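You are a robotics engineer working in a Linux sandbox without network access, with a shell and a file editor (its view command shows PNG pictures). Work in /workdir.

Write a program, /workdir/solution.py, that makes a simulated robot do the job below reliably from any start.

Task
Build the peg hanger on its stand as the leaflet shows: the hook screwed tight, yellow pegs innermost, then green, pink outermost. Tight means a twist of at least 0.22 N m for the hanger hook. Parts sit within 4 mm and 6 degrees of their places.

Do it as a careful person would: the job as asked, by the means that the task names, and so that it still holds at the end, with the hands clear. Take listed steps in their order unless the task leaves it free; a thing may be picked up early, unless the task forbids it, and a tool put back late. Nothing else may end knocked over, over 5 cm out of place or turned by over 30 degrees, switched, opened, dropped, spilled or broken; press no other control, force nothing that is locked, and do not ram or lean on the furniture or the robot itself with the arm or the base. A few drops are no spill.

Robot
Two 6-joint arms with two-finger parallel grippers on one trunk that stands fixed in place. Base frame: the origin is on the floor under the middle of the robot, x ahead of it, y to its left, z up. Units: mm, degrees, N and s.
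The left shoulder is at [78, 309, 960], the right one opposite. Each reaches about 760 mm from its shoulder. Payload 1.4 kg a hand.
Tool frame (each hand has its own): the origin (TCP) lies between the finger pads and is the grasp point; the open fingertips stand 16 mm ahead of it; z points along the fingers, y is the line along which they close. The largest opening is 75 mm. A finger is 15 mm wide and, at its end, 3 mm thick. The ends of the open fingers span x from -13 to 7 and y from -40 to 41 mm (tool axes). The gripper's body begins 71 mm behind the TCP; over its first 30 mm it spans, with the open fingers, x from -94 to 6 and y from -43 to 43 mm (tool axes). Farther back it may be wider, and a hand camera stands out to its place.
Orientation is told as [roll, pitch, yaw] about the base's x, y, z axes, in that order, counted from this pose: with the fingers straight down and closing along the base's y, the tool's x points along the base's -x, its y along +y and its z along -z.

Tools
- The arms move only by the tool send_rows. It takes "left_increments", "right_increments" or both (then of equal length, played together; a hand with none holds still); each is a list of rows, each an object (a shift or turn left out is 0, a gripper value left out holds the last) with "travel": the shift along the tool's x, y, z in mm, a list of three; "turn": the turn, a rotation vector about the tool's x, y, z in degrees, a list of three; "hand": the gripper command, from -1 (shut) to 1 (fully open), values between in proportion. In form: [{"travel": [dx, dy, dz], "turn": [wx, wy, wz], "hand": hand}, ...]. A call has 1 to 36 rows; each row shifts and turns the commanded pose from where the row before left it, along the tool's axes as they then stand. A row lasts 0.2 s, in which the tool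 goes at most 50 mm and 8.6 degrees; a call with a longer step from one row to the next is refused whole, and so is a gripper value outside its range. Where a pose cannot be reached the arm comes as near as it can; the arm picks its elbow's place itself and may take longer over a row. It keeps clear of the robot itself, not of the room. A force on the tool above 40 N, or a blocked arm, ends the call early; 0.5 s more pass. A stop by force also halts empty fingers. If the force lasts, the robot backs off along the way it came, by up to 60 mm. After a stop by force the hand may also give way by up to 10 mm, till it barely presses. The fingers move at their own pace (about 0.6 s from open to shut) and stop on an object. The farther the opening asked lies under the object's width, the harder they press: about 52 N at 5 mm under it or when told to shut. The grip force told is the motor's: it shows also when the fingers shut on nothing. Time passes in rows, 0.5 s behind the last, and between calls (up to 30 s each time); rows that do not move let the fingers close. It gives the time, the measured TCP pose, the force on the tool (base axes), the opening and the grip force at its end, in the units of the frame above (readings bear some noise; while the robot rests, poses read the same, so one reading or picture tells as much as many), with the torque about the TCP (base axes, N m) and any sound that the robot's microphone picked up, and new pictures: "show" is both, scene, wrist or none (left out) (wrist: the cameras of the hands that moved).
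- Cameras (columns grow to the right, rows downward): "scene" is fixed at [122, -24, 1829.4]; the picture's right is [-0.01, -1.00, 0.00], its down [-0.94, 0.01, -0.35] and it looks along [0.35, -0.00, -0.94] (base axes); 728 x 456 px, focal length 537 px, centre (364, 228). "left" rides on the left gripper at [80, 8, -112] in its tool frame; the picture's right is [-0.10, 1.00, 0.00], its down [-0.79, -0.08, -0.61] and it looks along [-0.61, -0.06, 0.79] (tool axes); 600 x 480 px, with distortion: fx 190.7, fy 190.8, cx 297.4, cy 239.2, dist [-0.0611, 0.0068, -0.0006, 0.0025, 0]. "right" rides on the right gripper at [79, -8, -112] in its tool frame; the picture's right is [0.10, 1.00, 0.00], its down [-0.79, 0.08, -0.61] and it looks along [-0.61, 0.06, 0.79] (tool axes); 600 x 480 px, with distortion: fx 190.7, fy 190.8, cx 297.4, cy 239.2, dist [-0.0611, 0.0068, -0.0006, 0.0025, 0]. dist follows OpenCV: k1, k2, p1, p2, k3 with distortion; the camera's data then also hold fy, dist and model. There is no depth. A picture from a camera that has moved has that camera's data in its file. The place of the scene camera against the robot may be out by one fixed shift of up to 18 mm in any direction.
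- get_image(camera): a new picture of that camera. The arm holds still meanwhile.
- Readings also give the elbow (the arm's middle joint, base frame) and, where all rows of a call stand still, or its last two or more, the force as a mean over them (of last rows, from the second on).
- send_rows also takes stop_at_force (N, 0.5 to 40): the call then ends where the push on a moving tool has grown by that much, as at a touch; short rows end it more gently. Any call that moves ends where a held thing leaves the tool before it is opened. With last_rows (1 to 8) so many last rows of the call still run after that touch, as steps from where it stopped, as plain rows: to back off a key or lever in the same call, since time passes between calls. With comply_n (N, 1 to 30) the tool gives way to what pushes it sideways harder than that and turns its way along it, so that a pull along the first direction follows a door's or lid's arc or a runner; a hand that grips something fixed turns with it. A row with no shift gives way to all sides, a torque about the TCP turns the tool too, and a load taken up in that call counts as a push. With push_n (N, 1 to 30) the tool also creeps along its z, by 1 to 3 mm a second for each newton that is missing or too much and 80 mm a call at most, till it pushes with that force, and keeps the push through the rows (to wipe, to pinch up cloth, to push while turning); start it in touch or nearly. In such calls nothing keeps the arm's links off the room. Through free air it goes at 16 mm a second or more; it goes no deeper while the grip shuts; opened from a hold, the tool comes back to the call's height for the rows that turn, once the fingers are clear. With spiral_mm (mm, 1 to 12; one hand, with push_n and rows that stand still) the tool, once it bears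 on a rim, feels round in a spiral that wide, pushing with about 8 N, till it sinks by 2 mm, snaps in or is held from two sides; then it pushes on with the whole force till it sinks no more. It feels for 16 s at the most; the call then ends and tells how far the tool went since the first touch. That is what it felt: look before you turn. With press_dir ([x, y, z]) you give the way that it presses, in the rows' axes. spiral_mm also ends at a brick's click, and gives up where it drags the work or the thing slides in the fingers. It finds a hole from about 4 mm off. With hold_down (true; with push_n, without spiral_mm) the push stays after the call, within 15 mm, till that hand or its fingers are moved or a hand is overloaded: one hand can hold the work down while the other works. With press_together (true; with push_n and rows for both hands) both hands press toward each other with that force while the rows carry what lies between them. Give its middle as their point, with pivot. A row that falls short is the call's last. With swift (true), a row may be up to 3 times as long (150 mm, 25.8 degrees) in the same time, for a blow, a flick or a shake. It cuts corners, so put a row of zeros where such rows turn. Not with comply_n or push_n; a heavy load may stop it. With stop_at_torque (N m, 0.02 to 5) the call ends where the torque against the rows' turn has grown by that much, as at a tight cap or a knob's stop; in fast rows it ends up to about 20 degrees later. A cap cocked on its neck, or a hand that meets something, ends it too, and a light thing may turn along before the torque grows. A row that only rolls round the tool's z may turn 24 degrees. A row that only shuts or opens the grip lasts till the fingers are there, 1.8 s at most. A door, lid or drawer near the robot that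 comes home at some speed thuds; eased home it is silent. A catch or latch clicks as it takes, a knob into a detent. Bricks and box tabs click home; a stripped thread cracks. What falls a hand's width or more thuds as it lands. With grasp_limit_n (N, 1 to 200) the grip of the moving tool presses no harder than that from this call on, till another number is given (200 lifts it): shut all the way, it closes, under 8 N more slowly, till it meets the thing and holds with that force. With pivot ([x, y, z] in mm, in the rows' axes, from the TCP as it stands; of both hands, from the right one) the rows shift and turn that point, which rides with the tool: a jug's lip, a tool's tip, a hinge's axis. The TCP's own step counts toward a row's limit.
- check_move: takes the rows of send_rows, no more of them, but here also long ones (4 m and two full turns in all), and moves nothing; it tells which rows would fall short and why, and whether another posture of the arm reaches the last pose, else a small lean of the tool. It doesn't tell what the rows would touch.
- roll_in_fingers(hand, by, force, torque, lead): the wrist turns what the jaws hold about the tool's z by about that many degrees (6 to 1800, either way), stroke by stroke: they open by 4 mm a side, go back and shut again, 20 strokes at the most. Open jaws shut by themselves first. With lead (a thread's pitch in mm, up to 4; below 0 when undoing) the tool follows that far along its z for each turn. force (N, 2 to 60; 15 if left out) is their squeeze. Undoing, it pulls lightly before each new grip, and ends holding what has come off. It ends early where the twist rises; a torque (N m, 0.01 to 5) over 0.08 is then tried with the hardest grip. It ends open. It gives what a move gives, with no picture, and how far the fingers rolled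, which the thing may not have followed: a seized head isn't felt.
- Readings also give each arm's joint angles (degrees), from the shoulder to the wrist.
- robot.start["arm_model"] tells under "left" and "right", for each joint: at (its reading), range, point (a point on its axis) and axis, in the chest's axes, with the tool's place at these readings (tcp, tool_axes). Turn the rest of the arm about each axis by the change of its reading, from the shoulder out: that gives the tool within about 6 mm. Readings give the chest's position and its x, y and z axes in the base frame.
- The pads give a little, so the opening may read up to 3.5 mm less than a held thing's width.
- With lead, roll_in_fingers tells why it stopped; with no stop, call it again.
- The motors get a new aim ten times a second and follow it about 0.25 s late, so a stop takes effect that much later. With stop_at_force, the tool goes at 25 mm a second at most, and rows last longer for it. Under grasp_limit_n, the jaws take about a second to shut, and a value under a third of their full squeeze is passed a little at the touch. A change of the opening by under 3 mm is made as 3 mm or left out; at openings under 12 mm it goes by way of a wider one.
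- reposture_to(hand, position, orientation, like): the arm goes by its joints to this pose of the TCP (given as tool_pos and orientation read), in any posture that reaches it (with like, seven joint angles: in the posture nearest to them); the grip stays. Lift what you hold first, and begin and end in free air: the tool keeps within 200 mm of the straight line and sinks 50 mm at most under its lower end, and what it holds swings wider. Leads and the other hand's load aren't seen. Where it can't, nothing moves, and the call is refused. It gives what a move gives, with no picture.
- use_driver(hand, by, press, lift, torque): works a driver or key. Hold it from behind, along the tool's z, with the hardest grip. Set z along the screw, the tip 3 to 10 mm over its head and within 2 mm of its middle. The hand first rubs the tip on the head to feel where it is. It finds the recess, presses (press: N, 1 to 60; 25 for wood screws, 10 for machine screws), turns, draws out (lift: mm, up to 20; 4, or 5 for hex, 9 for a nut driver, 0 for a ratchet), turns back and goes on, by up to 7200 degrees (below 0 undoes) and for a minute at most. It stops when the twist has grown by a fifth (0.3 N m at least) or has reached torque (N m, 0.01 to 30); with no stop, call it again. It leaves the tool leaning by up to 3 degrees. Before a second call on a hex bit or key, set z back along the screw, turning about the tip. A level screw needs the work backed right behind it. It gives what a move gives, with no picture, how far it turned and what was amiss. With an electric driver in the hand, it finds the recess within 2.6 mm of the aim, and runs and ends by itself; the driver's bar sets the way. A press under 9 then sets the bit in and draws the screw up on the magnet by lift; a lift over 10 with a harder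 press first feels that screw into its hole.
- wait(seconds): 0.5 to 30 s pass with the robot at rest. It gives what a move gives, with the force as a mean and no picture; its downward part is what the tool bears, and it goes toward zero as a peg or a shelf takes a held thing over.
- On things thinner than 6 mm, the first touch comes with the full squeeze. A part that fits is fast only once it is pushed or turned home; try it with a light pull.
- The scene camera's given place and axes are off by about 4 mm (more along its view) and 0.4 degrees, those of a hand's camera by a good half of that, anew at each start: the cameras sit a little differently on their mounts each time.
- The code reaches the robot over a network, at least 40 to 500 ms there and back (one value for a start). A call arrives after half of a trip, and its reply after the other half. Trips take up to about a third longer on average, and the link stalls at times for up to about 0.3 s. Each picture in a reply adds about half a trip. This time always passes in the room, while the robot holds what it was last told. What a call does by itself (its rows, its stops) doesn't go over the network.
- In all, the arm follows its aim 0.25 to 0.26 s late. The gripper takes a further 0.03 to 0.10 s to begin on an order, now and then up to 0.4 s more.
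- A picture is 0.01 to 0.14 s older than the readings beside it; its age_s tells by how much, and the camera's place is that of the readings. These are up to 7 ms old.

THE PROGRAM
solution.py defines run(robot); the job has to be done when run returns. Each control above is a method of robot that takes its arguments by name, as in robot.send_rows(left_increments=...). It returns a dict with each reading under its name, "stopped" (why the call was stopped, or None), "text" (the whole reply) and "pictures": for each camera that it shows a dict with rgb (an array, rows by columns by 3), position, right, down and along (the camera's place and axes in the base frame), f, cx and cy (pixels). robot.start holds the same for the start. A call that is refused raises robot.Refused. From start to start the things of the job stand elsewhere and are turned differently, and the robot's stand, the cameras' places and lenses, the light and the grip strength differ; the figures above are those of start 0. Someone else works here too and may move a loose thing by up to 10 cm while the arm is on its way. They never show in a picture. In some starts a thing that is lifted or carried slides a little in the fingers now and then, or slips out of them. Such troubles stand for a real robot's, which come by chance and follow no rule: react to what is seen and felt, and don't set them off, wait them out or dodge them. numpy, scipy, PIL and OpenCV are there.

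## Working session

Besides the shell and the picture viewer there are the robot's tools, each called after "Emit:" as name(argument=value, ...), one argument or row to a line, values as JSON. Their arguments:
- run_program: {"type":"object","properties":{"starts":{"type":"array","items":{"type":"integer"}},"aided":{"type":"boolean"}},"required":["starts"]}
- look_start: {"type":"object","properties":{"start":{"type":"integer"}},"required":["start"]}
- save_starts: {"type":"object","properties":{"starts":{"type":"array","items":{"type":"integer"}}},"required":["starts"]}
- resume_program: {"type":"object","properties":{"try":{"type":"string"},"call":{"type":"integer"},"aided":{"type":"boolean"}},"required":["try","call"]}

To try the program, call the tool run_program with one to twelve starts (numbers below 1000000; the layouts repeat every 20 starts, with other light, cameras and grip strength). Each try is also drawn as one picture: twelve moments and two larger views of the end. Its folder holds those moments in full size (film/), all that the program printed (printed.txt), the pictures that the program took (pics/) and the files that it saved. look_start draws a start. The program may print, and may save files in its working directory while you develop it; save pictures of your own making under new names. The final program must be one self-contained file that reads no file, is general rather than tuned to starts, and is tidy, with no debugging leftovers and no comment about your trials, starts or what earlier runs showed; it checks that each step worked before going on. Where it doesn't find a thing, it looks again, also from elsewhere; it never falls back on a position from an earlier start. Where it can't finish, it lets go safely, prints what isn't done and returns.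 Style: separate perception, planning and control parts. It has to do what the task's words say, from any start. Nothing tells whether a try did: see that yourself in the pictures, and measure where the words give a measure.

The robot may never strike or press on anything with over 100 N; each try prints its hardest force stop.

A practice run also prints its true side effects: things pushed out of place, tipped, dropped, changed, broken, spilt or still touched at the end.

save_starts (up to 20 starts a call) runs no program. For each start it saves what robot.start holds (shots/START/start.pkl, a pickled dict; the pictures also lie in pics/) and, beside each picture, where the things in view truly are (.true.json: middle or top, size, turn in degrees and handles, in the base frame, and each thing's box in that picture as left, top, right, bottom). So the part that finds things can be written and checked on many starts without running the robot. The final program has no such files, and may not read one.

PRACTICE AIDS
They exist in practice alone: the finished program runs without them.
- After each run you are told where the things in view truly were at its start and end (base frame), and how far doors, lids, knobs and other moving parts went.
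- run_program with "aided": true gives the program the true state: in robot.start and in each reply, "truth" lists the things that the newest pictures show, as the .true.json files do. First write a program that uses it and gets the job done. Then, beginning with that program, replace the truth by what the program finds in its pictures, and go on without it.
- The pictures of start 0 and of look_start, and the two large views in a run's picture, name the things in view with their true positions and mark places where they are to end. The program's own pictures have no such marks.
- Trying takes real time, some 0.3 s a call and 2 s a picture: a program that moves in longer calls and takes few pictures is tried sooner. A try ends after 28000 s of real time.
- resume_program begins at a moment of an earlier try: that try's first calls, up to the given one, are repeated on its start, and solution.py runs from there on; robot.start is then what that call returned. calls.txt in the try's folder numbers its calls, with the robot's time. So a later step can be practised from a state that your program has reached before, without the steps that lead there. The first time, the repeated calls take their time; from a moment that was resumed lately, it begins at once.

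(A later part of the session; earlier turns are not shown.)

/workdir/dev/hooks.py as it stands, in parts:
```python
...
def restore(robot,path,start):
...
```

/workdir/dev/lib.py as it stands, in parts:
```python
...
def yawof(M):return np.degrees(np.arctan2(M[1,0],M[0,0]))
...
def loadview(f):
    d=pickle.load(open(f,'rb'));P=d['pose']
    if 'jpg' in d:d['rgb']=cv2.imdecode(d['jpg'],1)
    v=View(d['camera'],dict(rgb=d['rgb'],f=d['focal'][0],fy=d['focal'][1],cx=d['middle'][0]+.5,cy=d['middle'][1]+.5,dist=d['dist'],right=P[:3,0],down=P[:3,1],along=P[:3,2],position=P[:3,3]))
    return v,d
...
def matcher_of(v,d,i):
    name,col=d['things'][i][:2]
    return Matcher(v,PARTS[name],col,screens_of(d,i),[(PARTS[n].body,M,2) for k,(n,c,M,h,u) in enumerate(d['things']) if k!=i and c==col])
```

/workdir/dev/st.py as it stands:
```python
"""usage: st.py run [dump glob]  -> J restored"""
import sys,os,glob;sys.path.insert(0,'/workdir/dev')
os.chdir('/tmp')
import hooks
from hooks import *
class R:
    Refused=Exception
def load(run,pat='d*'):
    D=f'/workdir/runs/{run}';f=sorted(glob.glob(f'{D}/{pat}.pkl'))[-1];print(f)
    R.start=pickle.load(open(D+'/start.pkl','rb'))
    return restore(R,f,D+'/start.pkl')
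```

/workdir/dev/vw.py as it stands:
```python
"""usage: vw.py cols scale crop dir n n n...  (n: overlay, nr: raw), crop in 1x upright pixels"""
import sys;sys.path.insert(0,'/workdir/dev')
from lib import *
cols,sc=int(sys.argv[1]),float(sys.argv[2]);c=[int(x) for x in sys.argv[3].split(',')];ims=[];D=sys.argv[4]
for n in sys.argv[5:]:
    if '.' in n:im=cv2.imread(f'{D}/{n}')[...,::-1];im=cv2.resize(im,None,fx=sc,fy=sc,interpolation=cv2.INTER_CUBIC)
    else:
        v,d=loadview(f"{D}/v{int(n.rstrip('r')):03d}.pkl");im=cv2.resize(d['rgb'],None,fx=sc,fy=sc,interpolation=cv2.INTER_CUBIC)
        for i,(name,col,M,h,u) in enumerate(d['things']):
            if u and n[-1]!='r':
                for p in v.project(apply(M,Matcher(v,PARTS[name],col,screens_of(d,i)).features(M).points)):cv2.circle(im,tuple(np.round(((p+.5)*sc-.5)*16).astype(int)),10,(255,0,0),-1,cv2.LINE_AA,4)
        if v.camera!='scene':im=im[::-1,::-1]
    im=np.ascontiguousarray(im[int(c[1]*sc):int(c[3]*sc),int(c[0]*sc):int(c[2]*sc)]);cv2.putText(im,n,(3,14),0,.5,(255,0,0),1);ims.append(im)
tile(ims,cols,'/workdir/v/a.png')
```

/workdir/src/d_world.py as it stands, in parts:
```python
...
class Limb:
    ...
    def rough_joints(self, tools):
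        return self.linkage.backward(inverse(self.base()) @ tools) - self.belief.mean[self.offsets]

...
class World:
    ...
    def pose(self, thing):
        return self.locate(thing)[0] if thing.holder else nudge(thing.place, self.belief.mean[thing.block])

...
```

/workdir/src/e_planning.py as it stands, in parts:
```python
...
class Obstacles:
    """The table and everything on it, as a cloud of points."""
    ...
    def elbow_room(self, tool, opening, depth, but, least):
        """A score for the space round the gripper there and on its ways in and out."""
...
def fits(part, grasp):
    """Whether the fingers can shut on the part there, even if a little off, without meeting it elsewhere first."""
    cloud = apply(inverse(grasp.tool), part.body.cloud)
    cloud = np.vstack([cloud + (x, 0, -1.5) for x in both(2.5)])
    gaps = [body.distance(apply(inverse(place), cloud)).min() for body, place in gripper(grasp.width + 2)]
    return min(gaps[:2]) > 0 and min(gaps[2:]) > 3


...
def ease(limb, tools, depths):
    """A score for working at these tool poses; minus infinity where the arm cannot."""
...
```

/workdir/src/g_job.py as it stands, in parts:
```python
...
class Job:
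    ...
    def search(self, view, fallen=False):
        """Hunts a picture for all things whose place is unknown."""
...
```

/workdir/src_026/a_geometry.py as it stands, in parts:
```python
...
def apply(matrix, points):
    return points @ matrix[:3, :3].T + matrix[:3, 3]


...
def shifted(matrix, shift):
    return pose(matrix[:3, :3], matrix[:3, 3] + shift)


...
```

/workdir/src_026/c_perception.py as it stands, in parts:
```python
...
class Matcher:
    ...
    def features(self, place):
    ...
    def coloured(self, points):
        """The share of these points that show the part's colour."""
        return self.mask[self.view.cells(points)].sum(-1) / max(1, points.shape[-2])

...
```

```bash
cd /workdir && cat dev/fq.py; sed -n '/\[380\]/,/\[600\]/p' runs/027_start56/log.txt | head -0; grep -n "" runs/027_start56/log.txt | awk -F'[][]' '$2>=385 && $2<=660' | grep -v -E "miss|DUMP" | cut -c1-170 | head -50
```

```text
"""usage: fq.py scale crop run:n[:index]...  shows which edge points agree (green) after a wide fit"""
import sys;sys.path.insert(0,'/workdir/dev')
from lib import *
sc=float(sys.argv[1]);c=[int(x) for x in sys.argv[2].split(',')];ims=[]
for a in sys.argv[3:]:
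    D,n,*k=a.split(':');v,d=loadview(f'runs/{D}/v{int(n):03d}.pkl')
    idx=[i for i,t in enumerate(d['things']) if (t[3] if not k else t[4] and t[0]==k[0])]
    i=min(idx,key=lambda i:norm(d['things'][i][2][:3,3]-d['tools'][d['camera']][0][:3,3]));name,col,M,h,u=d['things'][i]
    m=matcher_of(v,d,i)
    f=max([m.fit(M,np.diag(s**2)) for s in (spread(.7,.7),spread(2,4),spread(3.5,8))],key=lambda f:f.quality if f else 0);P=f.pose
    F=m.features(P);pts,nor,w,core=F.points,F.normals,F.weights,F.core;px=v.project(apply(P,pts));off,found=v.seek_edges(px,nor,1.5)
    direction = np.round(np.arctan2(nor[:, 1], nor[:, 0]) * 8 / np.pi).astype(int) % 8
    on=v.edge_distance[(direction,*v.cells(apply(P,pts)))]<1.5
    im=cv2.resize(np.clip(255*(d['rgb']/255)**.7,0,255).astype(np.uint8),None,fx=sc,fy=sc,interpolation=cv2.INTER_CUBIC)
    for p,o,fo,of,ww in zip(px,on,found,off,w):
        cv2.circle(im,tuple(np.round(((p+.5)*sc-.5)*16).astype(int)),int(10+20*ww),(0,255,0) if o and fo and abs(of)<.9 else (255,255,0) if fo and abs(of)<.9 else (255,0,0),-1,cv2.LINE_AA,4)
    print(a,round(f.quality,2),'mask',m.mask[v.cells(apply(P,core))].mean().round(2),between(M,P))
    ims.append(np.ascontiguousarray(im[::-1,::-1][int(c[1]*sc):int(c[3]*sc),int(c[0]*sc):int(c[2]*sc)]))
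tile(ims,len(ims) if len(ims)<5 else (len(ims)+1)//2,'v/a.png')
204:[387] hover [ 1.44  0.54 23.82] [0.83 0.19 0.62]
206:[391] sink 0 [ 0.19 -0.03 19.27] [ 0.24 -0.46 -0.04] [ 0.16  0.2  -0.82 -0.55  0.48  0.08]
208:[394] sink 0 [ 1.61 -0.14 19.56] [ 0.15 -0.42  0.04] [ 0.07  0.12 -0.72 -0.64  0.42  0.06]
210:[397] sink 1 [ 1.46 -0.06 19.38] [ 0.28 -0.66  0.35] [ 0.46 -0.08 -1.26 -0.97  0.7  -0.22]
213:[401] hover [-1.05  0.48 27.24] [-1.04  0.9  -0.76]
215:[405] sink 0 [-0.56 -0.99 18.85] [ 0.63 -0.81  2.49] [ 0.83  0.05 -1.73 -0.84  0.85 -0.42]
217:[408] sink 0 [-0.23 -1.35 19.06] [ 0.37 -0.13  2.24] [ 0.98 -0.08 -1.83 -1.02  0.79 -0.66]
219:[411] sink 1 [ 0.13 -0.96 18.93] [-0.22 -0.54 -1.92] [ 1.39 -0.22 -2.35 -1.13  1.25 -0.75]
222:[415] hover [-0.15  0.08 26.26] [-0.99  1.59 -0.47]
224:[419] sink 0 [-3.42  0.01 13.23] [-0.95  1.31  2.25] [ 2.49 -2.85  0.77  0.2  -0.5  -2.58]
226:[423] sink 0 [-2.77 -0.08 12.28] [0.32 0.07 1.26] [ 3.73 -3.64 -0.32 -0.25  0.04 -3.47]
228:[426] sink 1 [-2.83 -0.03 11.75] [-0.21  0.72  0.81] [ 3.94 -4.18  0.19 -0.02 -0.19 -3.81]
230:[429] sink 2 [-2.74 -0.01 11.46] [-0.26  0.34  0.5 ] [ 4.02 -4.27  0.09 -0.12 -0.21 -3.9 ]
232:[432] sink 3 [-2.74 -0.04 11.3 ] [-0.33  0.31  0.61] [ 3.87 -4.24  0.23 -0.04 -0.26 -3.82]
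234:[435] sink 4 [-2.87 -0.   11.12] [-0.34  0.35  0.89] [ 4.14 -4.31  0.17 -0.07 -0.26 -4.08]
236:[438] sink 5 [-2.64  0.06 10.95] [-0.16  0.01  0.62] [ 4.04 -4.15 -0.01 -0.17 -0.22 -3.98]
237:[438] SETBACK the blue arm does not go in
239:[441] PLAN blue arm right -2.87 20.00 [594.87  62.28 878.17] [596.88  58.29 859.01] True [ 0.6   0.54 -0.59]
244:[448] hover [-1.14  2.03 28.9 ] [-0.43  0.31  0.4 ]
248:[455] hover [-0.73  2.47 25.63] [-0.31  0.82  0.33]
252:[462] hover [-0.91  1.43 25.77] [-0.55  0.71 -0.1 ]
254:[466] sink 0 [-3.23  0.08 14.47] [-0.86  0.75  0.39] [ 0.21 -0.62  0.56  0.23 -0.27 -0.43]
256:[470] sink 0 [-2.56  0.1  12.41] [ 0.08 -0.35  0.75] [ 1.04 -1.19 -0.01 -0.03 -0.02 -1.06]
258:[473] sink 0 [-2.66 -0.01 12.07] [-0.04  0.08  0.51] [ 1.21 -1.5   0.09 -0.02 -0.07 -1.29]
260:[476] sink 1 [-2.57 -0.03 11.78] [-0.22  0.18  0.45] [ 1.26 -1.61  0.2   0.07 -0.1  -1.37]
262:[479] sink 2 [-2.54  0.02 11.58] [-0.21  0.25  0.48] [ 1.31 -1.75  0.24  0.06 -0.16 -1.48]
264:[482] sink 3 [-2.53 -0.   11.44] [-0.21  0.14  0.53] [ 1.38 -1.82  0.23  0.07 -0.14 -1.52]
266:[485] sink 4 [-2.48 -0.01 11.17] [-0.37  0.15  0.45] [ 1.49 -1.91  0.17  0.06 -0.12 -1.6 ]
268:[488] sink 5 [-2.38 -0.16 11.15] [-0.1  -0.3   0.47] [ 1.55 -1.75 -0.47 -0.2   0.18 -1.59]
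269:[488] SETBACK the blue arm does not go in
271:[491] PLAN blue arm right -2.86 20.00 [596.14  58.74 893.84] [596.5   59.05 858.27] True [ 0.59  0.54 -0.59]
277:[501] hover [-1.98  2.56 26.9 ] [-0.4   1.    0.12]
280:[504] hover [-2.19  1.21 26.96] [-0.61  0.63 -0.23]
283:[508] hover [-1.5   1.59 28.69] [-0.21  0.65  0.36]
286:[512] hover [-1.07  1.56 26.93] [-0.38  0.76  0.18]
288:[515] sink 0 [-3.06  0.18 13.56] [-0.79  0.97  1.64] [ 1.46 -2.04  0.79  0.27 -0.45 -1.63]
290:[519] sink 0 [-2.55  0.12 12.18] [0.17 0.15 1.51] [ 2.84 -3.19  0.24 -0.07 -0.31 -2.82]
292:[522] sink 1 [-2.44  0.08 11.6 ] [-0.14  0.59  1.13] [ 3.27 -3.77  0.61  0.11 -0.43 -3.3 ]
294:[525] sink 2 [-2.44  0.13 11.22] [-0.11  0.62  0.62] [ 3.41 -3.8   0.5   0.08 -0.39 -3.34]
296:[528] sink 3 [-2.37  0.02 11.  ] [-0.1   0.34  0.66] [ 3.47 -3.86  0.41  0.04 -0.38 -3.36]
298:[531] sink 4 [-2.33 -0.13 10.59] [-0.41  0.51  0.62] [ 3.42 -3.91  0.62  0.17 -0.46 -3.39]
300:[534] sink 5 [-2.27 -0.05 10.31] [-0.37  0.27  0.59] [ 3.4  -3.99  1.01  0.27 -0.63 -3.42]
301:[534] SETBACK the blue arm does not go in
304:[560] FIND ['blue arm']
315:[589] FOUND blue arm [ 447.36 -507.66  759.48] [-0.14 -0.    0.99] -27.61 
316:[589] PLAN blue arm right -1.43 19.70 [ 447.36 -507.66  759.48] [595.51  58.74 859.34] True [ 0.46  0.42 -0.78]
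319:[597] pick [ 10.51  -6.22 -37.05  -0.12   0.19  -0.24] [-0.43  0.99  0.55  0.16  0.15 -0.1 ]
322:[602] pick [ 1.46  1.23 -1.79 -0.07 -0.18 -0.01] [-0.79  1.74  0.94  0.18  0.3  -0.04]
325:[606] pick [ 1.01  0.8   0.31 -0.06 -0.24  0.07] [-1.04  2.    1.08  0.18  0.37 -0.  ]
326:[608] shut 19.00 19.70
```

```bash
cd /workdir && export PYTHONPATH=$PYTHONPATH:/workdir/dev; cat > /tmp/t1.py <<'E'
from st import *
for run in ('027_start53','027_start54'):
    J=load(run,'d0*yellow_pegs_1');W=J.world;O=Obstacles(W)
    s=max(J.rings['yellow'],key=lambda s:(W.pose(s.base)@s.poses[0])[:2,3].sum())
    P=W.pose(s.base)@s.poses[0]
    G=[g for g in GRASPS[PEG] if fits(PEG,g)] if run.endswith('53') else G
    tools=np.array([P@g.tool for g in G])
    for k,l in W.limbs.items():
        e=ease(l,tools,s.depth);ok=np.flatnonzero(np.isfinite(e));print(k,len(ok))
        r=[(e[i]+O.elbow_room(tools[i],G[i].opening,s.depth,None,1.2),i) for i in ok]
        r=sorted([x for x in r if np.isfinite(x[0])],reverse=True);print(' free',len(r))
        for sc,i in r[:40:5]:print('  ',round(float(sc),2),tools[i][:3,2],l.rough_joints(tools[i]),l.rough_joints(shifted(tools[i],97*Z)))
    print(l.linkage.limits.T)
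E
python3 /tmp/t1.py; grep -n "" runs/027_start53/log.txt | awk -F'[][]' '$2>=355 && $2<=500' | grep -v -E "miss|DUMP" | cut -c1-150 | head -40
```

```text
/workdir/runs/027_start53/d0426_hang_the_yellow_pegs_1.pkl
left 168
 free 0
right 115
 free 0
[[-148.  -88.   28.  -88.    2. -118.]
 [ 173.  118.  175.   88.  178.  118.]]
/workdir/runs/027_start54/d0431_hang_the_yellow_pegs_1.pkl
left 146
 free 62
   0.58 [ 0.57 -0.4  -0.72] [22.81 43.43 77.03 16.12 79.87 -4.69] [22.77 40.85 59.15 36.58 79.84 -4.72]
   0.4 [ 0.45 -0.54 -0.71] [ 20.11  45.89  72.73  20.64  67.71 -18.  ] [ 20.08  44.14  53.56  41.57  67.69 -18.02]
   0.17 [ 0.53 -0.62 -0.58] [ 18.82  40.85  88.26   0.16  63.96 -15.  ] [ 18.79  34.95  75.13  19.2   63.94 -15.02]
   0.08 [ 0.49 -0.58 -0.65] [ 19.45  42.91  81.05  10.36  65.78 -16.62] [ 19.42  38.84  65.47  30.02  65.76 -16.65]
   0.02 [ 0.18 -0.9  -0.4 ] [ 11.75  51.67  73.06  13.2   31.31 -40.03] [ 11.74  46.64  59.59  31.71  31.31 -40.04]
   -0.06 [ 0.17 -0.86 -0.48] [ 12.75  52.97  66.91  23.41  35.28 -43.98] [ 12.74  50.17  49.76  43.37  35.28 -43.99]
   -0.11 [ 0.59 -0.68 -0.43] [ 17.65  39.29  99.95 -20.5   60.75 -10.99] [ 17.62  30.14  90.56  -1.95  60.72 -11.  ]
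   -0.19 [ 0.64 -0.72 -0.27] [ 16.67  41.03 108.17 -41.53  58.38  -5.99] [ 16.65  28.78 102.13 -23.24  58.35  -6.  ]
right 98
 free 0
[[-148.  -88.   28.  -88.    2. -118.]
 [ 173.  118.  175.   88.  178.  118.]]
169:[360] hover [-2.04 -0.87 24.79] [-0.63  0.67 -0.03]
172:[364] hover [-1.33  0.95 26.83] [-0.34  0.68  0.29]
174:[369] sink 0 [-0.61  0.68 12.77] [-0.32  0.85  0.22] [ 0.06 -0.14 -0.07 -0.1  -0.07 -0.17]
176:[373] sink 0 [0.22 0.26 8.67] [-0.45  0.77  1.21] [ 0.98 -1.32  0.98  0.27 -0.57 -1.27]
178:[376] sink 0 [0.16 0.11 8.32] [-0.03  0.33  0.88] [ 1.83 -1.84  0.7   0.07 -0.5  -1.93]
180:[380] sink 1 [0.05 0.2  7.73] [-0.21  0.56  0.49] [ 2.02 -1.99  0.97  0.2  -0.59 -2.07]
182:[383] sink 2 [-0.08  0.16  7.24] [-0.24  0.38  0.6 ] [ 2.47 -2.44  1.22  0.33 -0.66 -2.47]
184:[386] sink 3 [-0.07  0.14  6.76] [0.02 0.23 0.65] [ 2.91 -2.56  0.83  0.16 -0.51 -2.76]
186:[390] sink 4 [-0.21  0.28  5.94] [-0.26  0.64  0.77] [ 3.3  -3.1   1.32  0.33 -0.76 -3.24]
188:[393] sink 5 [-0.35  0.21  5.45] [-0.42  0.61  0.37] [ 3.25 -3.02  1.77  0.53 -0.93 -3.21]
189:[393] SETBACK the blue arm does not go in
191:[398] PLAN blue arm right -2.89 19.90 [579.88  53.73 895.23] [585.97  53.52 861.92] True [ 0.62  0.53 -0.58]
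197:[408] hover [ 0.65  1.59 26.8 ] [ 0.04  0.45 -0.04]
200:[412] hover [ 0.03  0.05 26.54] [-0.46  0.52 -0.04]
202:[416] sink 0 [-1.31  0.66 11.9 ] [-0.72  0.88  0.17] [-0.09 -0.2   0.36  0.14 -0.24 -0.13]
204:[420] sink 0 [-0.32  0.15  6.94] [-0.69  0.65  0.51] [ 0.4  -1.1   1.3   0.57 -0.69 -0.77]
206:[424] sink 0 [-0.34  0.25  6.09] [-0.31  0.4   0.35] [ 0.75 -1.31  1.25  0.51 -0.76 -1.06]
208:[427] sink 1 [-0.51  0.21  5.24] [-0.65  0.93  0.58] [ 1.18 -2.16  2.26  0.92 -1.2  -1.61]
210:[430] sink 2 [-0.77  0.2   4.4 ] [-0.57  0.82  0.76] [ 1.92 -3.02  2.78  1.08 -1.48 -2.38]
212:[434] sink 3 [-0.65  0.22  3.23] [-0.84  1.15  0.2 ] [ 1.47 -3.24  4.08  1.67 -2.02 -2.22]
214:[437] sink 4 [-0.66  0.2   2.41] [-1.02  1.02 -0.14] [ 1.1  -3.17  4.66  2.01 -2.17 -1.94]
216:[446] PLACED blue arm [-1.77  5.79 -0.21 -2.66  3.93  3.62]
217:[446] JUDGE blue arm [0.83 0.71 6.37] 2.85 False
228:[481] INSPECT white hub [True, True, True, True]
229:[481] INSPECT blue arm [True, True, True, True]
230:[481] JUDGE blue arm [-0.39 -0.53  1.68] 0.96 True
231:[481] INSPECT blue arm [True, True, True, True]
232:[481] JUDGE blue arm [-0.91 -0.78  1.62] 2.74 True
233:[481] INSPECT blue arm [True, True, True, True]
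234:[481] JUDGE blue arm [-1.4  -0.81  1.69] 3.07 True
236:[481] PLAN blue arm left -4.60 29.80 [432.38 210.07 775.97] [360.   -40.   759.48] False [ 0.04  0.13 -0.99]
239:[488] pick [ -1.51   2.16 -40.58   0.4   -0.02   0.19] [-0.08  0.08  0.02  0.04 -0.01 -0.01]
242:[493] pick [ 0.25  0.98 -4.42  0.26 -0.25  0.13] [-0.11  0.1   0.05  0.06 -0.03 -0.01]
245:[497] pick [ 0.32  0.6   0.01  0.16 -0.18 -0.09] [-0.13  0.1   0.1   0.07 -0.04 -0.01]
246:[499] shut 28.70 29.80
```

```bash
cd /workdir && export PYTHONPATH=$PYTHONPATH:/workdir/dev; grep -o "leaflet [^|]*" runs/027_start53/log.txt | head -8; cat > /tmp/t1.py <<'E'
from st import *
import glob
for f in sorted(glob.glob('/workdir/runs/02[67]_start*')):
    g=sorted(glob.glob(f+'/d0*hub_on*'))[0]
    R.start=pickle.load(open(f+'/start.pkl','rb'));J=restore(R,g,f+'/start.pkl');W=J.world
    P=W.pose(J.leaflet) if J.leaflet.place is not None else np.eye(4)
    print(f[-11:],P[:3,3].round(),P[:3,2],W.pose(J.stand)[:2,3].round(),W.pose(J.rack)[:2,3].round(), round(yawof(W.pose(J.rack))))
E
python3 /tmp/t1.py;  python3 dev/vw.py 2 1 0,0,728,480 runs/027_start53 1 4 5 7
```

```text
026_start46 [700. -93. 744.] [-0.86 -0.05  0.51] [533.   2.] [ 510. -298.] 0
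026_start47 [ 647. -150.  743.] [-0.79 -0.3   0.53] [517.   1.] [ 493. -298.] -180
026_start48 [651. -56. 745.] [-0.86 -0.03  0.5 ] [540.  -2.] [ 515. -301.] 0
026_start49 [693. -94. 745.] [-0.83 -0.24  0.51] [535.  -2.] [ 509. -302.] 0
026_start50 [733. 112. 743.] [-0.82 -0.19  0.54] [530.   0.] [ 507. -300.] 0
026_start51 [747.  70. 743.] [-0.82 -0.04  0.56] [535.  -0.] [ 510. -299.] 0
026_start52 [729.  12. 743.] [-0.83 -0.15  0.54] [525.  -4.] [ 499. -304.] 180
026_start57 [ 669. -101.  746.] [-0.85  0.18  0.5 ] [522.  -5.] [ 496. -305.] 0
027_start53 [810. -53. 774.] [0.75 0.25 0.61] [519.  -4.] [ 491. -303.] 179
027_start54 [ 746. -122.  745.] [-0.81 -0.3   0.51] [535.   2.] [ 510. -298.] 0
027_start55 [740. -31. 743.] [-0.83 -0.17  0.54] [526.   0.] [ 504. -300.] -180
027_start56 [709. -27. 743.] [-0.84  0.04  0.54] [530.   0.] [ 506. -300.] -180
027_start58 [700. -77. 745.] [-0.82 -0.27  0.5 ] [534.  -6.] [ 507. -305.] 0
027_start59 [ 618. -115.  746.] [-0.86  0.    0.5 ] [538.   0.] [ 512. -300.] 180
027_start61 [698. -76. 743.] [-0.85  0.    0.53] [527.   4.] [ 504. -296.] 0
027_start62 [ 672. -134.  744.] [-0.86 -0.14  0.5 ] [532.   1.] [ 509. -299.] -180
027_start63 [ 631. -125.  745.] [-0.86 -0.05  0.51] [547.  -3.] [ 521. -302.] 180
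027_start64 [ 686. -112.  745.] [-0.83 -0.21  0.51] [542.   3.] [ 518. -297.] 0
027_start65 [ 646. -100.  743.] [-0.81 -0.24  0.53] [521.  -3.] [ 497. -303.] 0
027_start77 [ 675. -100.  744.] [-0.84  0.19  0.5 ] [526.  -6.] [ 500. -305.] 180
```

View /workdir/v/a.png

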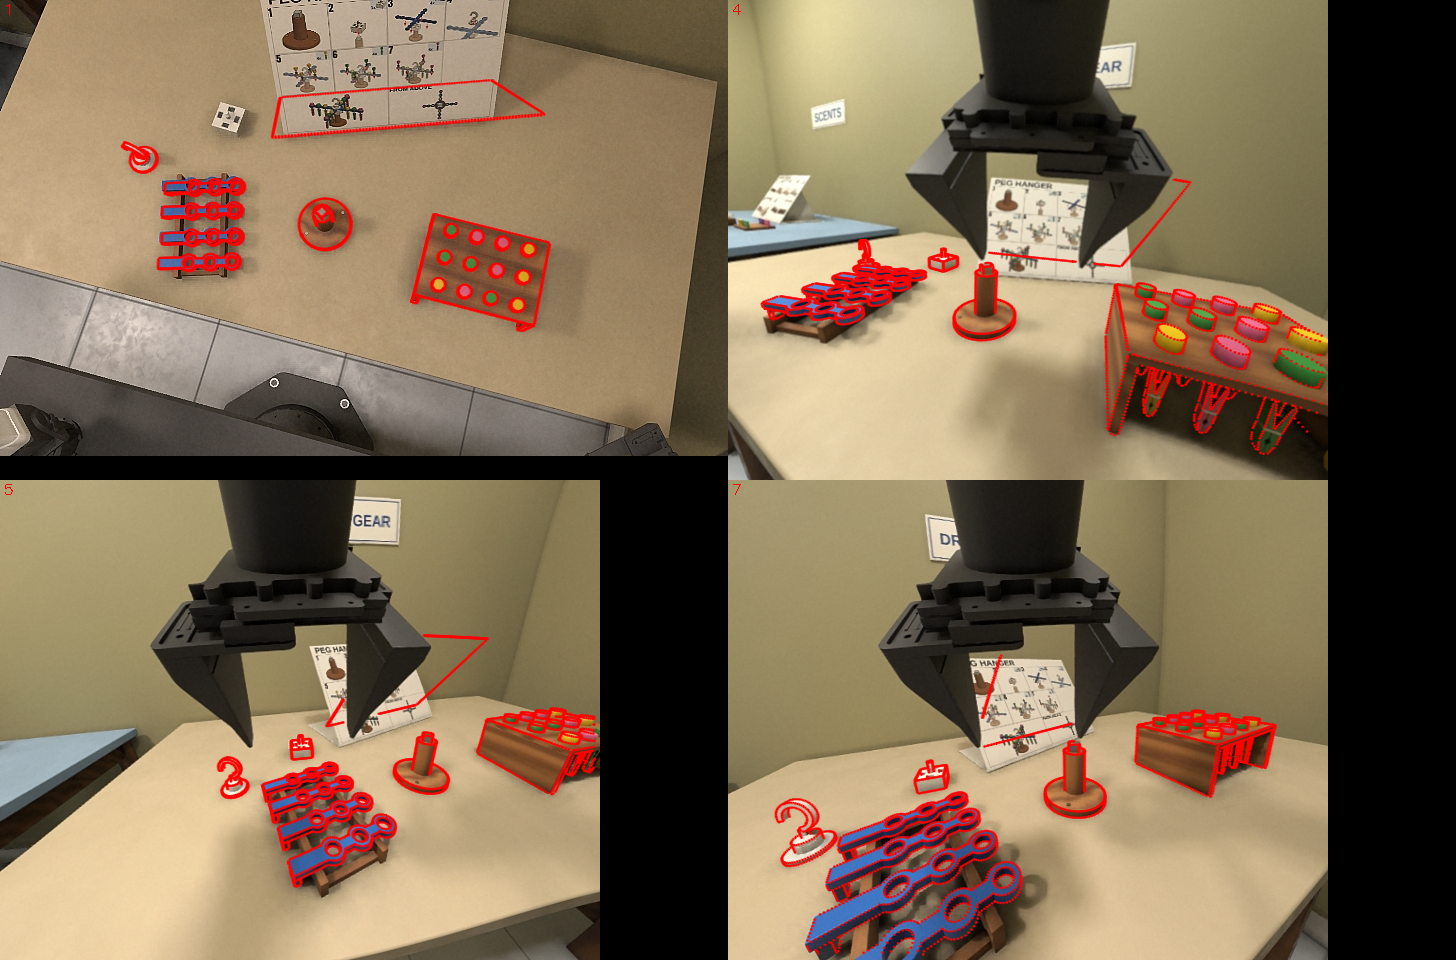

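```bash
cd /workdir && export PYTHONPATH=$PYTHONPATH:/workdir/dev; cat > /tmp/t2.py <<'E'
from lib import *
import re
rng=np.random.default_rng(1);res={}
for D in sorted(glob.glob('/workdir/runs/02[67]_start*')):
    L=open(D+'/log.txt').read().split('\n')
    for name in ('hub','hook'):
        i=next((k for k,l in enumerate(L) if f'PLAN white {name}' in l),None)
        if i is None:continue
        n=int(re.search(r'#(\d+)',next(l for l in L[i:] if 'see #' in l))[1])
        v,d=loadview(f'{D}/v{n:03d}.pkl');v2,d2=loadview(f'{D}/v{n-1:03d}.pkl')
        k=next((k for k,t in enumerate(d['things']) if t[0]==name),None)
        if k is None:
            d['things'].append(next(t for t in d2['things'] if t[0]==name));k=len(d['things'])-1
        M=d['things'][k][2];m=matcher_of(v,d,k)
        def best(M):
            fs=[m.fit(M,np.diag(np.square([2,2,2,1,1,2]))+r*np.diag(KNOCK**2)) for r in (0,.3,1,1,4)]
            f=max(filter(None,fs),key=lambda f:f.quality,default=None)
            if not f:return 0,0,0
            F=m.features(f.pose);return f.quality,m.coloured(apply(f.pose,F.core)),f.seen
        q=best(M);ab=[best(shifted(M,rot(a*Z)@X*rng.uniform(45,80))) for a in rng.uniform(0,360,4)]
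        print(D[-11:],name,f'{q[0]:.2f} col {q[1]:.2f} | absent',' '.join(f'{a[0]:.2f}' for a in ab if a[2]>.45),flush=True)
E
python3 /tmp/t2.py
```

```text
026_start46 hub 0.89 col 0.92 | absent 0.24 0.14 0.35 0.20
026_start46 hook 0.82 col 0.98 | absent 0.20 0.25 0.07 0.18
026_start47 hub 0.90 col 0.93 | absent 0.35 0.20 0.20 0.19
026_start47 hook 0.76 col 1.00 | absent 0.32 0.15 0.22 0.50
026_start48 hub 0.73 col 0.87 | absent 0.46 0.16 0.14 0.38
026_start48 hook 0.78 col 1.00 | absent 0.04 0.42 0.07 0.06
026_start49 hub 0.80 col 0.83 | absent 0.32 0.38 0.20 0.20
026_start49 hook 0.78 col 0.78 | absent 0.04 0.53 0.05 0.18
026_start50 hub 0.89 col 0.90 | absent 0.23 0.19 0.20 0.19
026_start50 hook 0.84 col 0.95 | absent 0.13 0.02 0.09 0.15
026_start51 hub 0.86 col 0.98 | absent 0.05 0.28 0.12 0.16
026_start51 hook 0.71 col 1.00 | absent 0.27 0.44 0.09 0.04
026_start52 hub 0.90 col 0.95 | absent 0.32 0.17 0.16 0.13
026_start52 hook 0.74 col 1.00 | absent 0.13 0.30 0.26 0.12
026_start57 hub 0.88 col 0.85 | absent 0.11 0.28 0.28 0.37
027_start53 hub 0.79 col 0.20 | absent 0.07 0.17 0.16 0.09
027_start53 hook 0.78 col 0.45 | absent 0.12 0.09 0.06 0.02
027_start54 hub 0.80 col 0.57 | absent 0.39 0.18 0.06 0.24
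027_start54 hook 0.78 col 0.97 | absent 0.15 0.38 0.00 0.05
027_start55 hub 0.79 col 0.85 | absent 0.13 0.29 0.25 0.09
027_start55 hook 0.69 col 0.98 | absent 0.02 0.24 0.26 0.04
027_start56 hub 0.87 col 0.90 | absent 0.21 0.29 0.21 0.12
027_start56 hook 0.72 col 0.93 | absent 0.06 0.16 0.22 0.07
027_start58 hub 0.53 col 0.03 | absent 0.24 0.24 0.30 0.30
027_start58 hook 0.55 col 0.00 | absent 0.08 0.05 0.23 0.30
027_start59 hub 0.78 col 0.90 | absent 0.13 0.17 0.19 0.07
027_start59 hook 0.72 col 1.00 | absent 0.05 0.00 0.09 0.18
027_start61 hub 0.83 col 0.95 | absent 0.26 0.18 0.17 0.17
027_start61 hook 0.69 col 1.00 | absent 0.31 0.11 0.64 0.05
027_start62 hub 0.70 col 0.80 | absent 0.13 0.30 0.28 0.21
027_start62 hook 0.77 col 1.00 | absent 0.11 0.23 0.08 0.09
027_start63 hub 0.85 col 0.95 | absent 0.15 0.08 0.44 0.33
027_start63 hook 0.78 col 0.83 | absent 0.33 0.34 0.16 0.46
027_start64 hub 0.85 col 0.95 | absent 0.22 0.23 0.25 0.27
027_start64 hook 0.72 col 1.00 | absent 0.00 0.05 0.29 0.20
027_start65 hub 0.88 col 0.97 | absent 0.40 0.06 0.11 0.09
027_start65 hook 0.76 col 0.97 | absent 0.45 0.04 0.06 0.20
027_start77 hub 0.61 col 0.70 | absent 0.17 0.13 0.38 0.28
027_start77 hook 0.69 col 0.78 | absent 0.17 0.40 0.22 0.16
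```

```bash
cd /workdir && grep -B14 -A1 "JUDGE green.*False" runs/027_start54/log.txt | cut -c1-230; grep -B14 -m1 "JUDGE blue arm.*False" runs/027_start63/log.txt | cut -c1-200
```

```text
   see #186 | stand - | arm 0.82/0.7/265 2.2 X2 | arm 0.88/0.2/96 1.0 X2 | arm 0.73/0.3/110 0.8 X3 | arm 0.72/0.6/89 0.3 X1 | hub 0.82/0.4/95 0.3 X1 | peg 0.79/1.0/193 0.8 X1
[1532] hover [-0.87  3.47 84.47] [0.56 0.52 0.34]
[1535]   miss left [-0.26  0.62 -0.   -0.06 -0.41  0.02] [-0.05 -0.28  3.04] [ 13.73  30.2   97.3  -17.02  59.64 -10.66]
   see #187 | stand - | arm 0.86/0.8/275 0.5 X0 | arm 0.93/0.2/96 1.0 X2 | arm 0.78/0.4/121 0.3 X2 | arm 0.77/0.6/92 0.3 X1 | hub 0.84/0.4/97 0.9 X2 | peg 0.74/0.9/189 0.4 X1
[1535] hover [-1.02 -0.14 86.08] [-0.06  0.41  0.12]
   see #188 | stand 0.69/0.1/39 2.5 X13 | arm 0.84/0.7/252 1.5 X5 | arm 0.89/0.2/103 0.6 X3 | arm 0.69/0.3/103 0.2 X0 | arm 0.67/0.6/84 0.6 X2 | hub 0.82/0.4/98 0.4 X1 | peg 0.72/0.9/177 0.5 X1
[1539] sink 0 [ 0.47  0.47 71.63] [0.26 0.17 0.05] [-0.45  0.1  -0.46 -0.14  0.07  0.05]
   see #189 | stand 0.78/0.3/127 2.1 X9 | arm 0.69/0.7/227 2.7 X10 | arm 0.80/0.2/107 4.5 X27 | arm 0.95/0.1/33 1.3 X20 | arm 0.85/0.3/38 1.3 X6 | hub 0.80/0.5/95 0.7 X3 | peg 0.72/0.8/153 0.4 X1
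[1543] sink 0 [ 0.85 -0.48 32.8 ] [ 0.36  0.93 -1.61] [-3.05  1.8   0.45 -0.13 -0.36  1.71]
   see #190 | stand 0.76/0.6/200 1.0 X5 | arm 0.77/0.8/234 2.4 X8 | arm 0.81/0.4/162 7.0 X31 | arm 0.72/0.5/132 1.8 X4 | arm 0.57/0.5/56 1.2 X3 | hub 0.65/0.8/107 1.1 X4 | peg 0.78/0.8/163 0.3 X1
[1547] sink 0 [ 3.8  -0.98  1.17] [ 0.08 -0.16 -2.69] [-3.95  2.81 -0.58 -0.12  0.5   2.76]
[1547] askew 0.99
   see #191 | stand 0.74/0.4/139 1.1 X1 | arm 0.83/0.7/206 7.2 X47 | peg 0.78/0.9/166 7.1 X18 | arm 0.76/0.4/185 3.7 X10 | arm 0.91/0.3/83 3.1 X34 | arm 0.90/0.2/26 0.8 X3 | hub 0.69/0.5/84 1.1 X8
[1556] PLACED green peg [-2.33  0.79  1.4  -0.31 -0.62 11.38]
[1556] JUDGE green peg [ 9.44 -2.1   0.7 ] 3.40 False
[1556] DUMP d0585_hang_the_green_pegs_2 call 585 real 844 cpu 81
[237]   miss left [ 1.59 -1.41  1.77 -0.44 -0.53  0.08] [ 0.7  -0.3   1.13] [ 26.55  47.3   56.62  59.76  72.59 -35.76]
   see #36 | stand 0.93/0.7/119 1.6 X2 | hub 0.59/0.5/57 0.8 X1 | arm - | arm 0.87/0.8/336 0.3 X0
[241]   miss left [ 1.09  0.21  1.86 -0.33 -0.64  0.29] [ 1.4  -0.95  1.88] [ 26.66  47.52  58.26  58.07  72.93 -35.74]
[244]   miss left [-0.31 -0.29  1.66 -0.28 -0.51  0.15] [ 1.68 -0.8   2.4 ] [ 26.66  47.52  58.26  58.07  72.93 -35.74]
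   see #37 | stand 0.92/0.7/122 0.5 X1 | hub 0.67/0.5/53 0.9 X1 | arm - | arm 0.88/0.8/336 0.1 X0
[244] hover [ 1.05 -1.01 23.97] [0.28 0.59 0.02]
   see #38 | stand 0.88/0.7/121 0.7 X1 | hub 0.71/0.5/52 1.0 X14 | arm - | arm 0.87/0.8/336 0.1 X0
[249] sink 0 [-4.73 -2.42 20.93] [ 1.25  0.78 -0.41] [-1.29  1.38 -3.74 -1.73 -1.68 -0.05]
   see #39 | stand 0.90/0.7/119 0.5 X1 | hub 0.65/0.5/48 1.0 X4 | arm - | arm 0.87/0.8/335 0.1 X0
[252] sink 0 [ 1.72 -0.71 11.69] [ 0.96  0.78 -0.13] [-1.38  2.22 -5.25 -2.53 -2.17 -0.25]
   see #40 | stand 0.91/0.7/119 0.7 X1 | hub 0.82/0.5/44 5.5 X111 | arm - | arm 0.88/0.8/336 0.0 X0
[256] sink 0 [ 0.09 -1.45  2.02] [-4.39 -5.57  6.8 ] [ 6.42  5.05  2.08  1.84  3.79 -7.17]
   see #41 | stand 0.84/0.5/93 0.5 X1 | hub 0.77/0.7/53 2.4 X12 | arm 0.91/0.9/343 8.9 X22 | arm -
[264] PLACED blue arm [-3.69  2.57 -6.77 -4.72 -3.92  0.54]
[264] JUDGE blue arm [-1.65  4.07  3.42] 12.90 False
```

```bash
cd /workdir && grep -B24 "does not come out" runs/027_start56/log.txt | cut -c1-170; grep -B6 "does not reach" runs/027_start65/log.txt | cut -c1-200;  grep -B8 "hook has moved" runs/027_start63/log.txt | cut -c1-200
```

```text
[1991] pick [-0.66  0.61 -2.42  0.24  0.01 -0.27] [ 0.07 -0.15 -0.17  0.    0.    0.  ]
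[1995]   miss right [-2.33 -0.36 -2.46  0.15  0.31  0.  ] [ 0.05 -2.19  1.88] [ -1.32  39.53  87.3   27.63  53.   -49.08]
[1998]   miss right [-1.63 -0.86 -2.36  0.14  0.66 -0.12] [-0.68 -2.15  0.98] [ -1.32  39.53  87.3   27.63  53.   -49.08]
[2001]   miss right [-1.73 -0.36 -2.06  0.1   0.43  0.07] [-1.08 -2.25  0.27] [ -1.32  39.53  87.3   27.63  53.   -49.08]
   see #261 | stand - | rack 0.88/0.4/165 2.0 X5 | peg 0.73/0.2/30 0.8 X5 | peg 0.63/0.2/48 1.6 X8 | peg 0.73/0.3/75 1.5 X20
[2001] pick [-1.2   0.68 -1.93  0.08  0.35  0.12] [ 0.1  -0.29 -0.2   0.    0.    0.  ]
[2004]   miss right [-1.63 -0.82 -2.11  0.08  0.42 -0.1 ] [-1.46 -2.21 -0.27] [ -1.3   39.52  87.28  27.66  53.02 -49.1 ]
[2008]   miss right [-0.73 -0.32 -2.01 -0.    0.65 -0.16] [-1.77 -2.29 -0.76] [ -1.3   39.52  87.28  27.66  53.02 -49.1 ]
[2011]   miss right [-0.23 -1.22 -2.21 -0.05  0.76 -0.29] [-1.85 -2.24 -1.18] [ -1.3   39.52  87.28  27.66  53.02 -49.1 ]
   see #262 | stand - | rack 0.86/0.4/163 2.2 X6 | peg 0.73/0.2/33 0.9 X2 | peg 0.62/0.3/57 1.3 X7 | peg 0.83/0.3/75 1.9 X18
[2011] pick [ 0.25  0.24 -1.83 -0.16  0.71 -0.19] [ 0.03 -0.33 -0.2   0.    0.    0.  ]
[2013] shut 22.50 22.20
[2016] draw 0 [2.29 0.24 7.31]
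[2024] draw 0 [ 1.78 -0.28  6.97] [1.8, 0.4, -0.2]
[2027] draw 1 [ 2.61 -0.3   3.3 ]
[2034] draw 1 [3.37 0.56 6.06] [0.9, -0.5, -1.4]
[2037] draw 2 [1.15 1.07 3.74]
[2045] draw 2 [4.66 0.35 7.38] [1.7, 0.2, -0.4]
[2048] draw 3 [2.39 0.22 4.87]
[2055] draw 3 [1.38 0.27 5.46] [0.9, 0.6, 0.0]
[2058] draw 4 [2.94 0.7  7.49]
[2066] draw 4 [4.27 1.01 6.74] [0.9, 0.7, -0.1]
[2069] draw 5 [1.91 0.52 2.63]
[2076] draw 5 [3.04 0.56 5.87] [-2.1, 0.0, -0.5]
[2076] SETBACK the green peg does not come out
--
[2197] pick [-1.03 -0.88 -1.85  0.04  0.28 -0.07] [0.01 0.07 0.   0.   0.   0.  ]
[2201]   miss right [-2.11 -1.55 -1.83 -0.    0.52 -0.08] [-1.09 -2.06  0.23] [ -3.41  28.14 103.26  22.48  65.32 -38.43]
[2204]   miss right [-2.31 -0.55 -1.93 -0.    0.52  0.02] [-1.52 -2.31 -0.2 ] [ -3.41  28.14 103.26  22.48  65.32 -38.43]
[2207]   miss right [-2.51  0.25 -1.43  0.05  0.7  -0.07] [-1.96 -2.32 -0.62] [ -3.41  28.14 103.26  22.48  65.32 -38.43]
   see #282 | stand 0.97/0.2/25 0.7 X0 | rack 0.89/0.7/392 0.9 X1 | peg 0.77/0.3/42 0.8 X2 | peg 0.60/0.2/56 1.0 X6 | peg -
[2207] pick [-2.41 -0.64 -1.77 -0.01  0.77 -0.23] [-0.    0.03  0.02  0.    0.    0.  ]
[2210]   miss right [-2.36 -0.01 -1.71  0.05  0.7   0.12] [-2.41 -2.15 -0.9 ] [ -3.43  28.13 103.27  22.49  65.32 -38.44]
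[2214]   miss right [-2.06 -0.41 -1.71  0.05  0.83  0.08] [-2.81 -2.05 -1.23] [ -3.43  28.13 103.27  22.49  65.32 -38.44]
[2217]   miss right [-1.56 -0.11 -1.41  0.17  0.94  0.1 ] [-3.11 -2.04 -1.53] [ -3.43  28.13 103.27  22.49  65.32 -38.44]
   see #283 | stand 0.90/0.2/26 1.0 X0 | rack 0.86/0.7/394 0.4 X0 | peg 0.82/0.3/42 0.7 X2 | peg 0.57/0.2/56 1.2 X4 | peg -
[2217] pick [-1.43 -0.06 -1.85  0.11  0.99  0.05] [ 0.01 -0.    0.04  0.    0.    0.  ]
[2219] shut 22.00 22.20
[2222] draw 0 [1.9  0.25 5.95]
[2229] draw 0 [ 2.9  -0.81  5.8 ] [2.1, -0.3, 0.1]
[2232] draw 1 [ 2.23 -0.55  3.47]
[2240] draw 1 [ 2.87 -0.61  6.62] [0.0, 0.4, -0.2]
[2243] draw 2 [ 2.35 -0.08  3.18]
[2251] draw 2 [ 3.14 -0.27  6.03] [0.7, -0.4, -1.0]
[2254] draw 3 [ 1.99 -0.86  3.2 ]
[2261] draw 3 [4.63 0.65 7.82] [-1.1, 0.4, -1.4]
[2264] draw 4 [ 2.66 -0.46  4.59]
[2272] draw 4 [ 3.72 -1.31  5.82] [2.4, -0.4, 0.1]
[2275] draw 5 [2.39 1.27 3.87]
[2282] draw 5 [1.28 2.03 5.52] [2.8, -0.6, -1.0]
[2282] SETBACK the green peg does not come out
[244] pick [ 0.18 -0.42 -0.54 -0.03 -0.28 -0.17] [ 0.03  0.06  0.11 -0.04 -0.    0.03]
[247] shut 27.50 29.80
   see #41 | stand - | arm 0.78/0.6/170 1.3 X3
[250] grip [ 0.48 -0.45  0.2   0.09  0.11  2.9 ]
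[258]   miss left [ 1.18 -0.76  5.64 -0.32 -0.91 -0.13] [ 0.56 -0.5   1.6 ] [ 32.55  60.51  33.27  60.72 120.26  54.67]
   see #42 | stand 0.96/0.1/46 6.1 X19 | hub 0.79/0.7/212 2.6 X22 | arm 0.88/0.9/285 1.4 X2 | arm 0.89/0.6/378 1.7 X18 | arm 0.80/0.6/170 0.4 X2
[258] SETBACK the arm does not reach that far
[566] DUMP d0207_put_the_hook_on_the_hub_1 call 207 real 317 cpu 35
[566] PLAN white hook left -5.95 44 [768.65 305.55 739.7 ] [548.94  -3.52 875.17] True [ 0.87  0.23 -0.43]
[574]   miss left [ 0.17 -0.36  3.93  0.09 -0.52  0.29] [-0.01 -0.01  0.04] [  7.08  66.23  55.45   2.32 121.24  14.77]
   see #79 | hook 0.80/1.0/224 2.2 X2
[574] pick [ 26.94  15.45 -42.57  -0.03  -0.46   0.24] [ 0.18  0.16 -0.06 -0.01 -0.04 -0.15]
[580]   miss left [-2.04 -1.91  0.69  0.08  0.02  0.05] [ 0.07 -0.17  1.82] [  5.26  80.79  35.87   6.7  119.52  13.66]
   see #80 | hook 0.75/1.0/252 6.8 X56
[580] pick [ 5.27 -0.17 -6.22 -0.05  1.48 -0.94] [ 7.97  0.61 -1.28 -0.07  1.17 -1.09]
[580] SETBACK the white hook has moved
```

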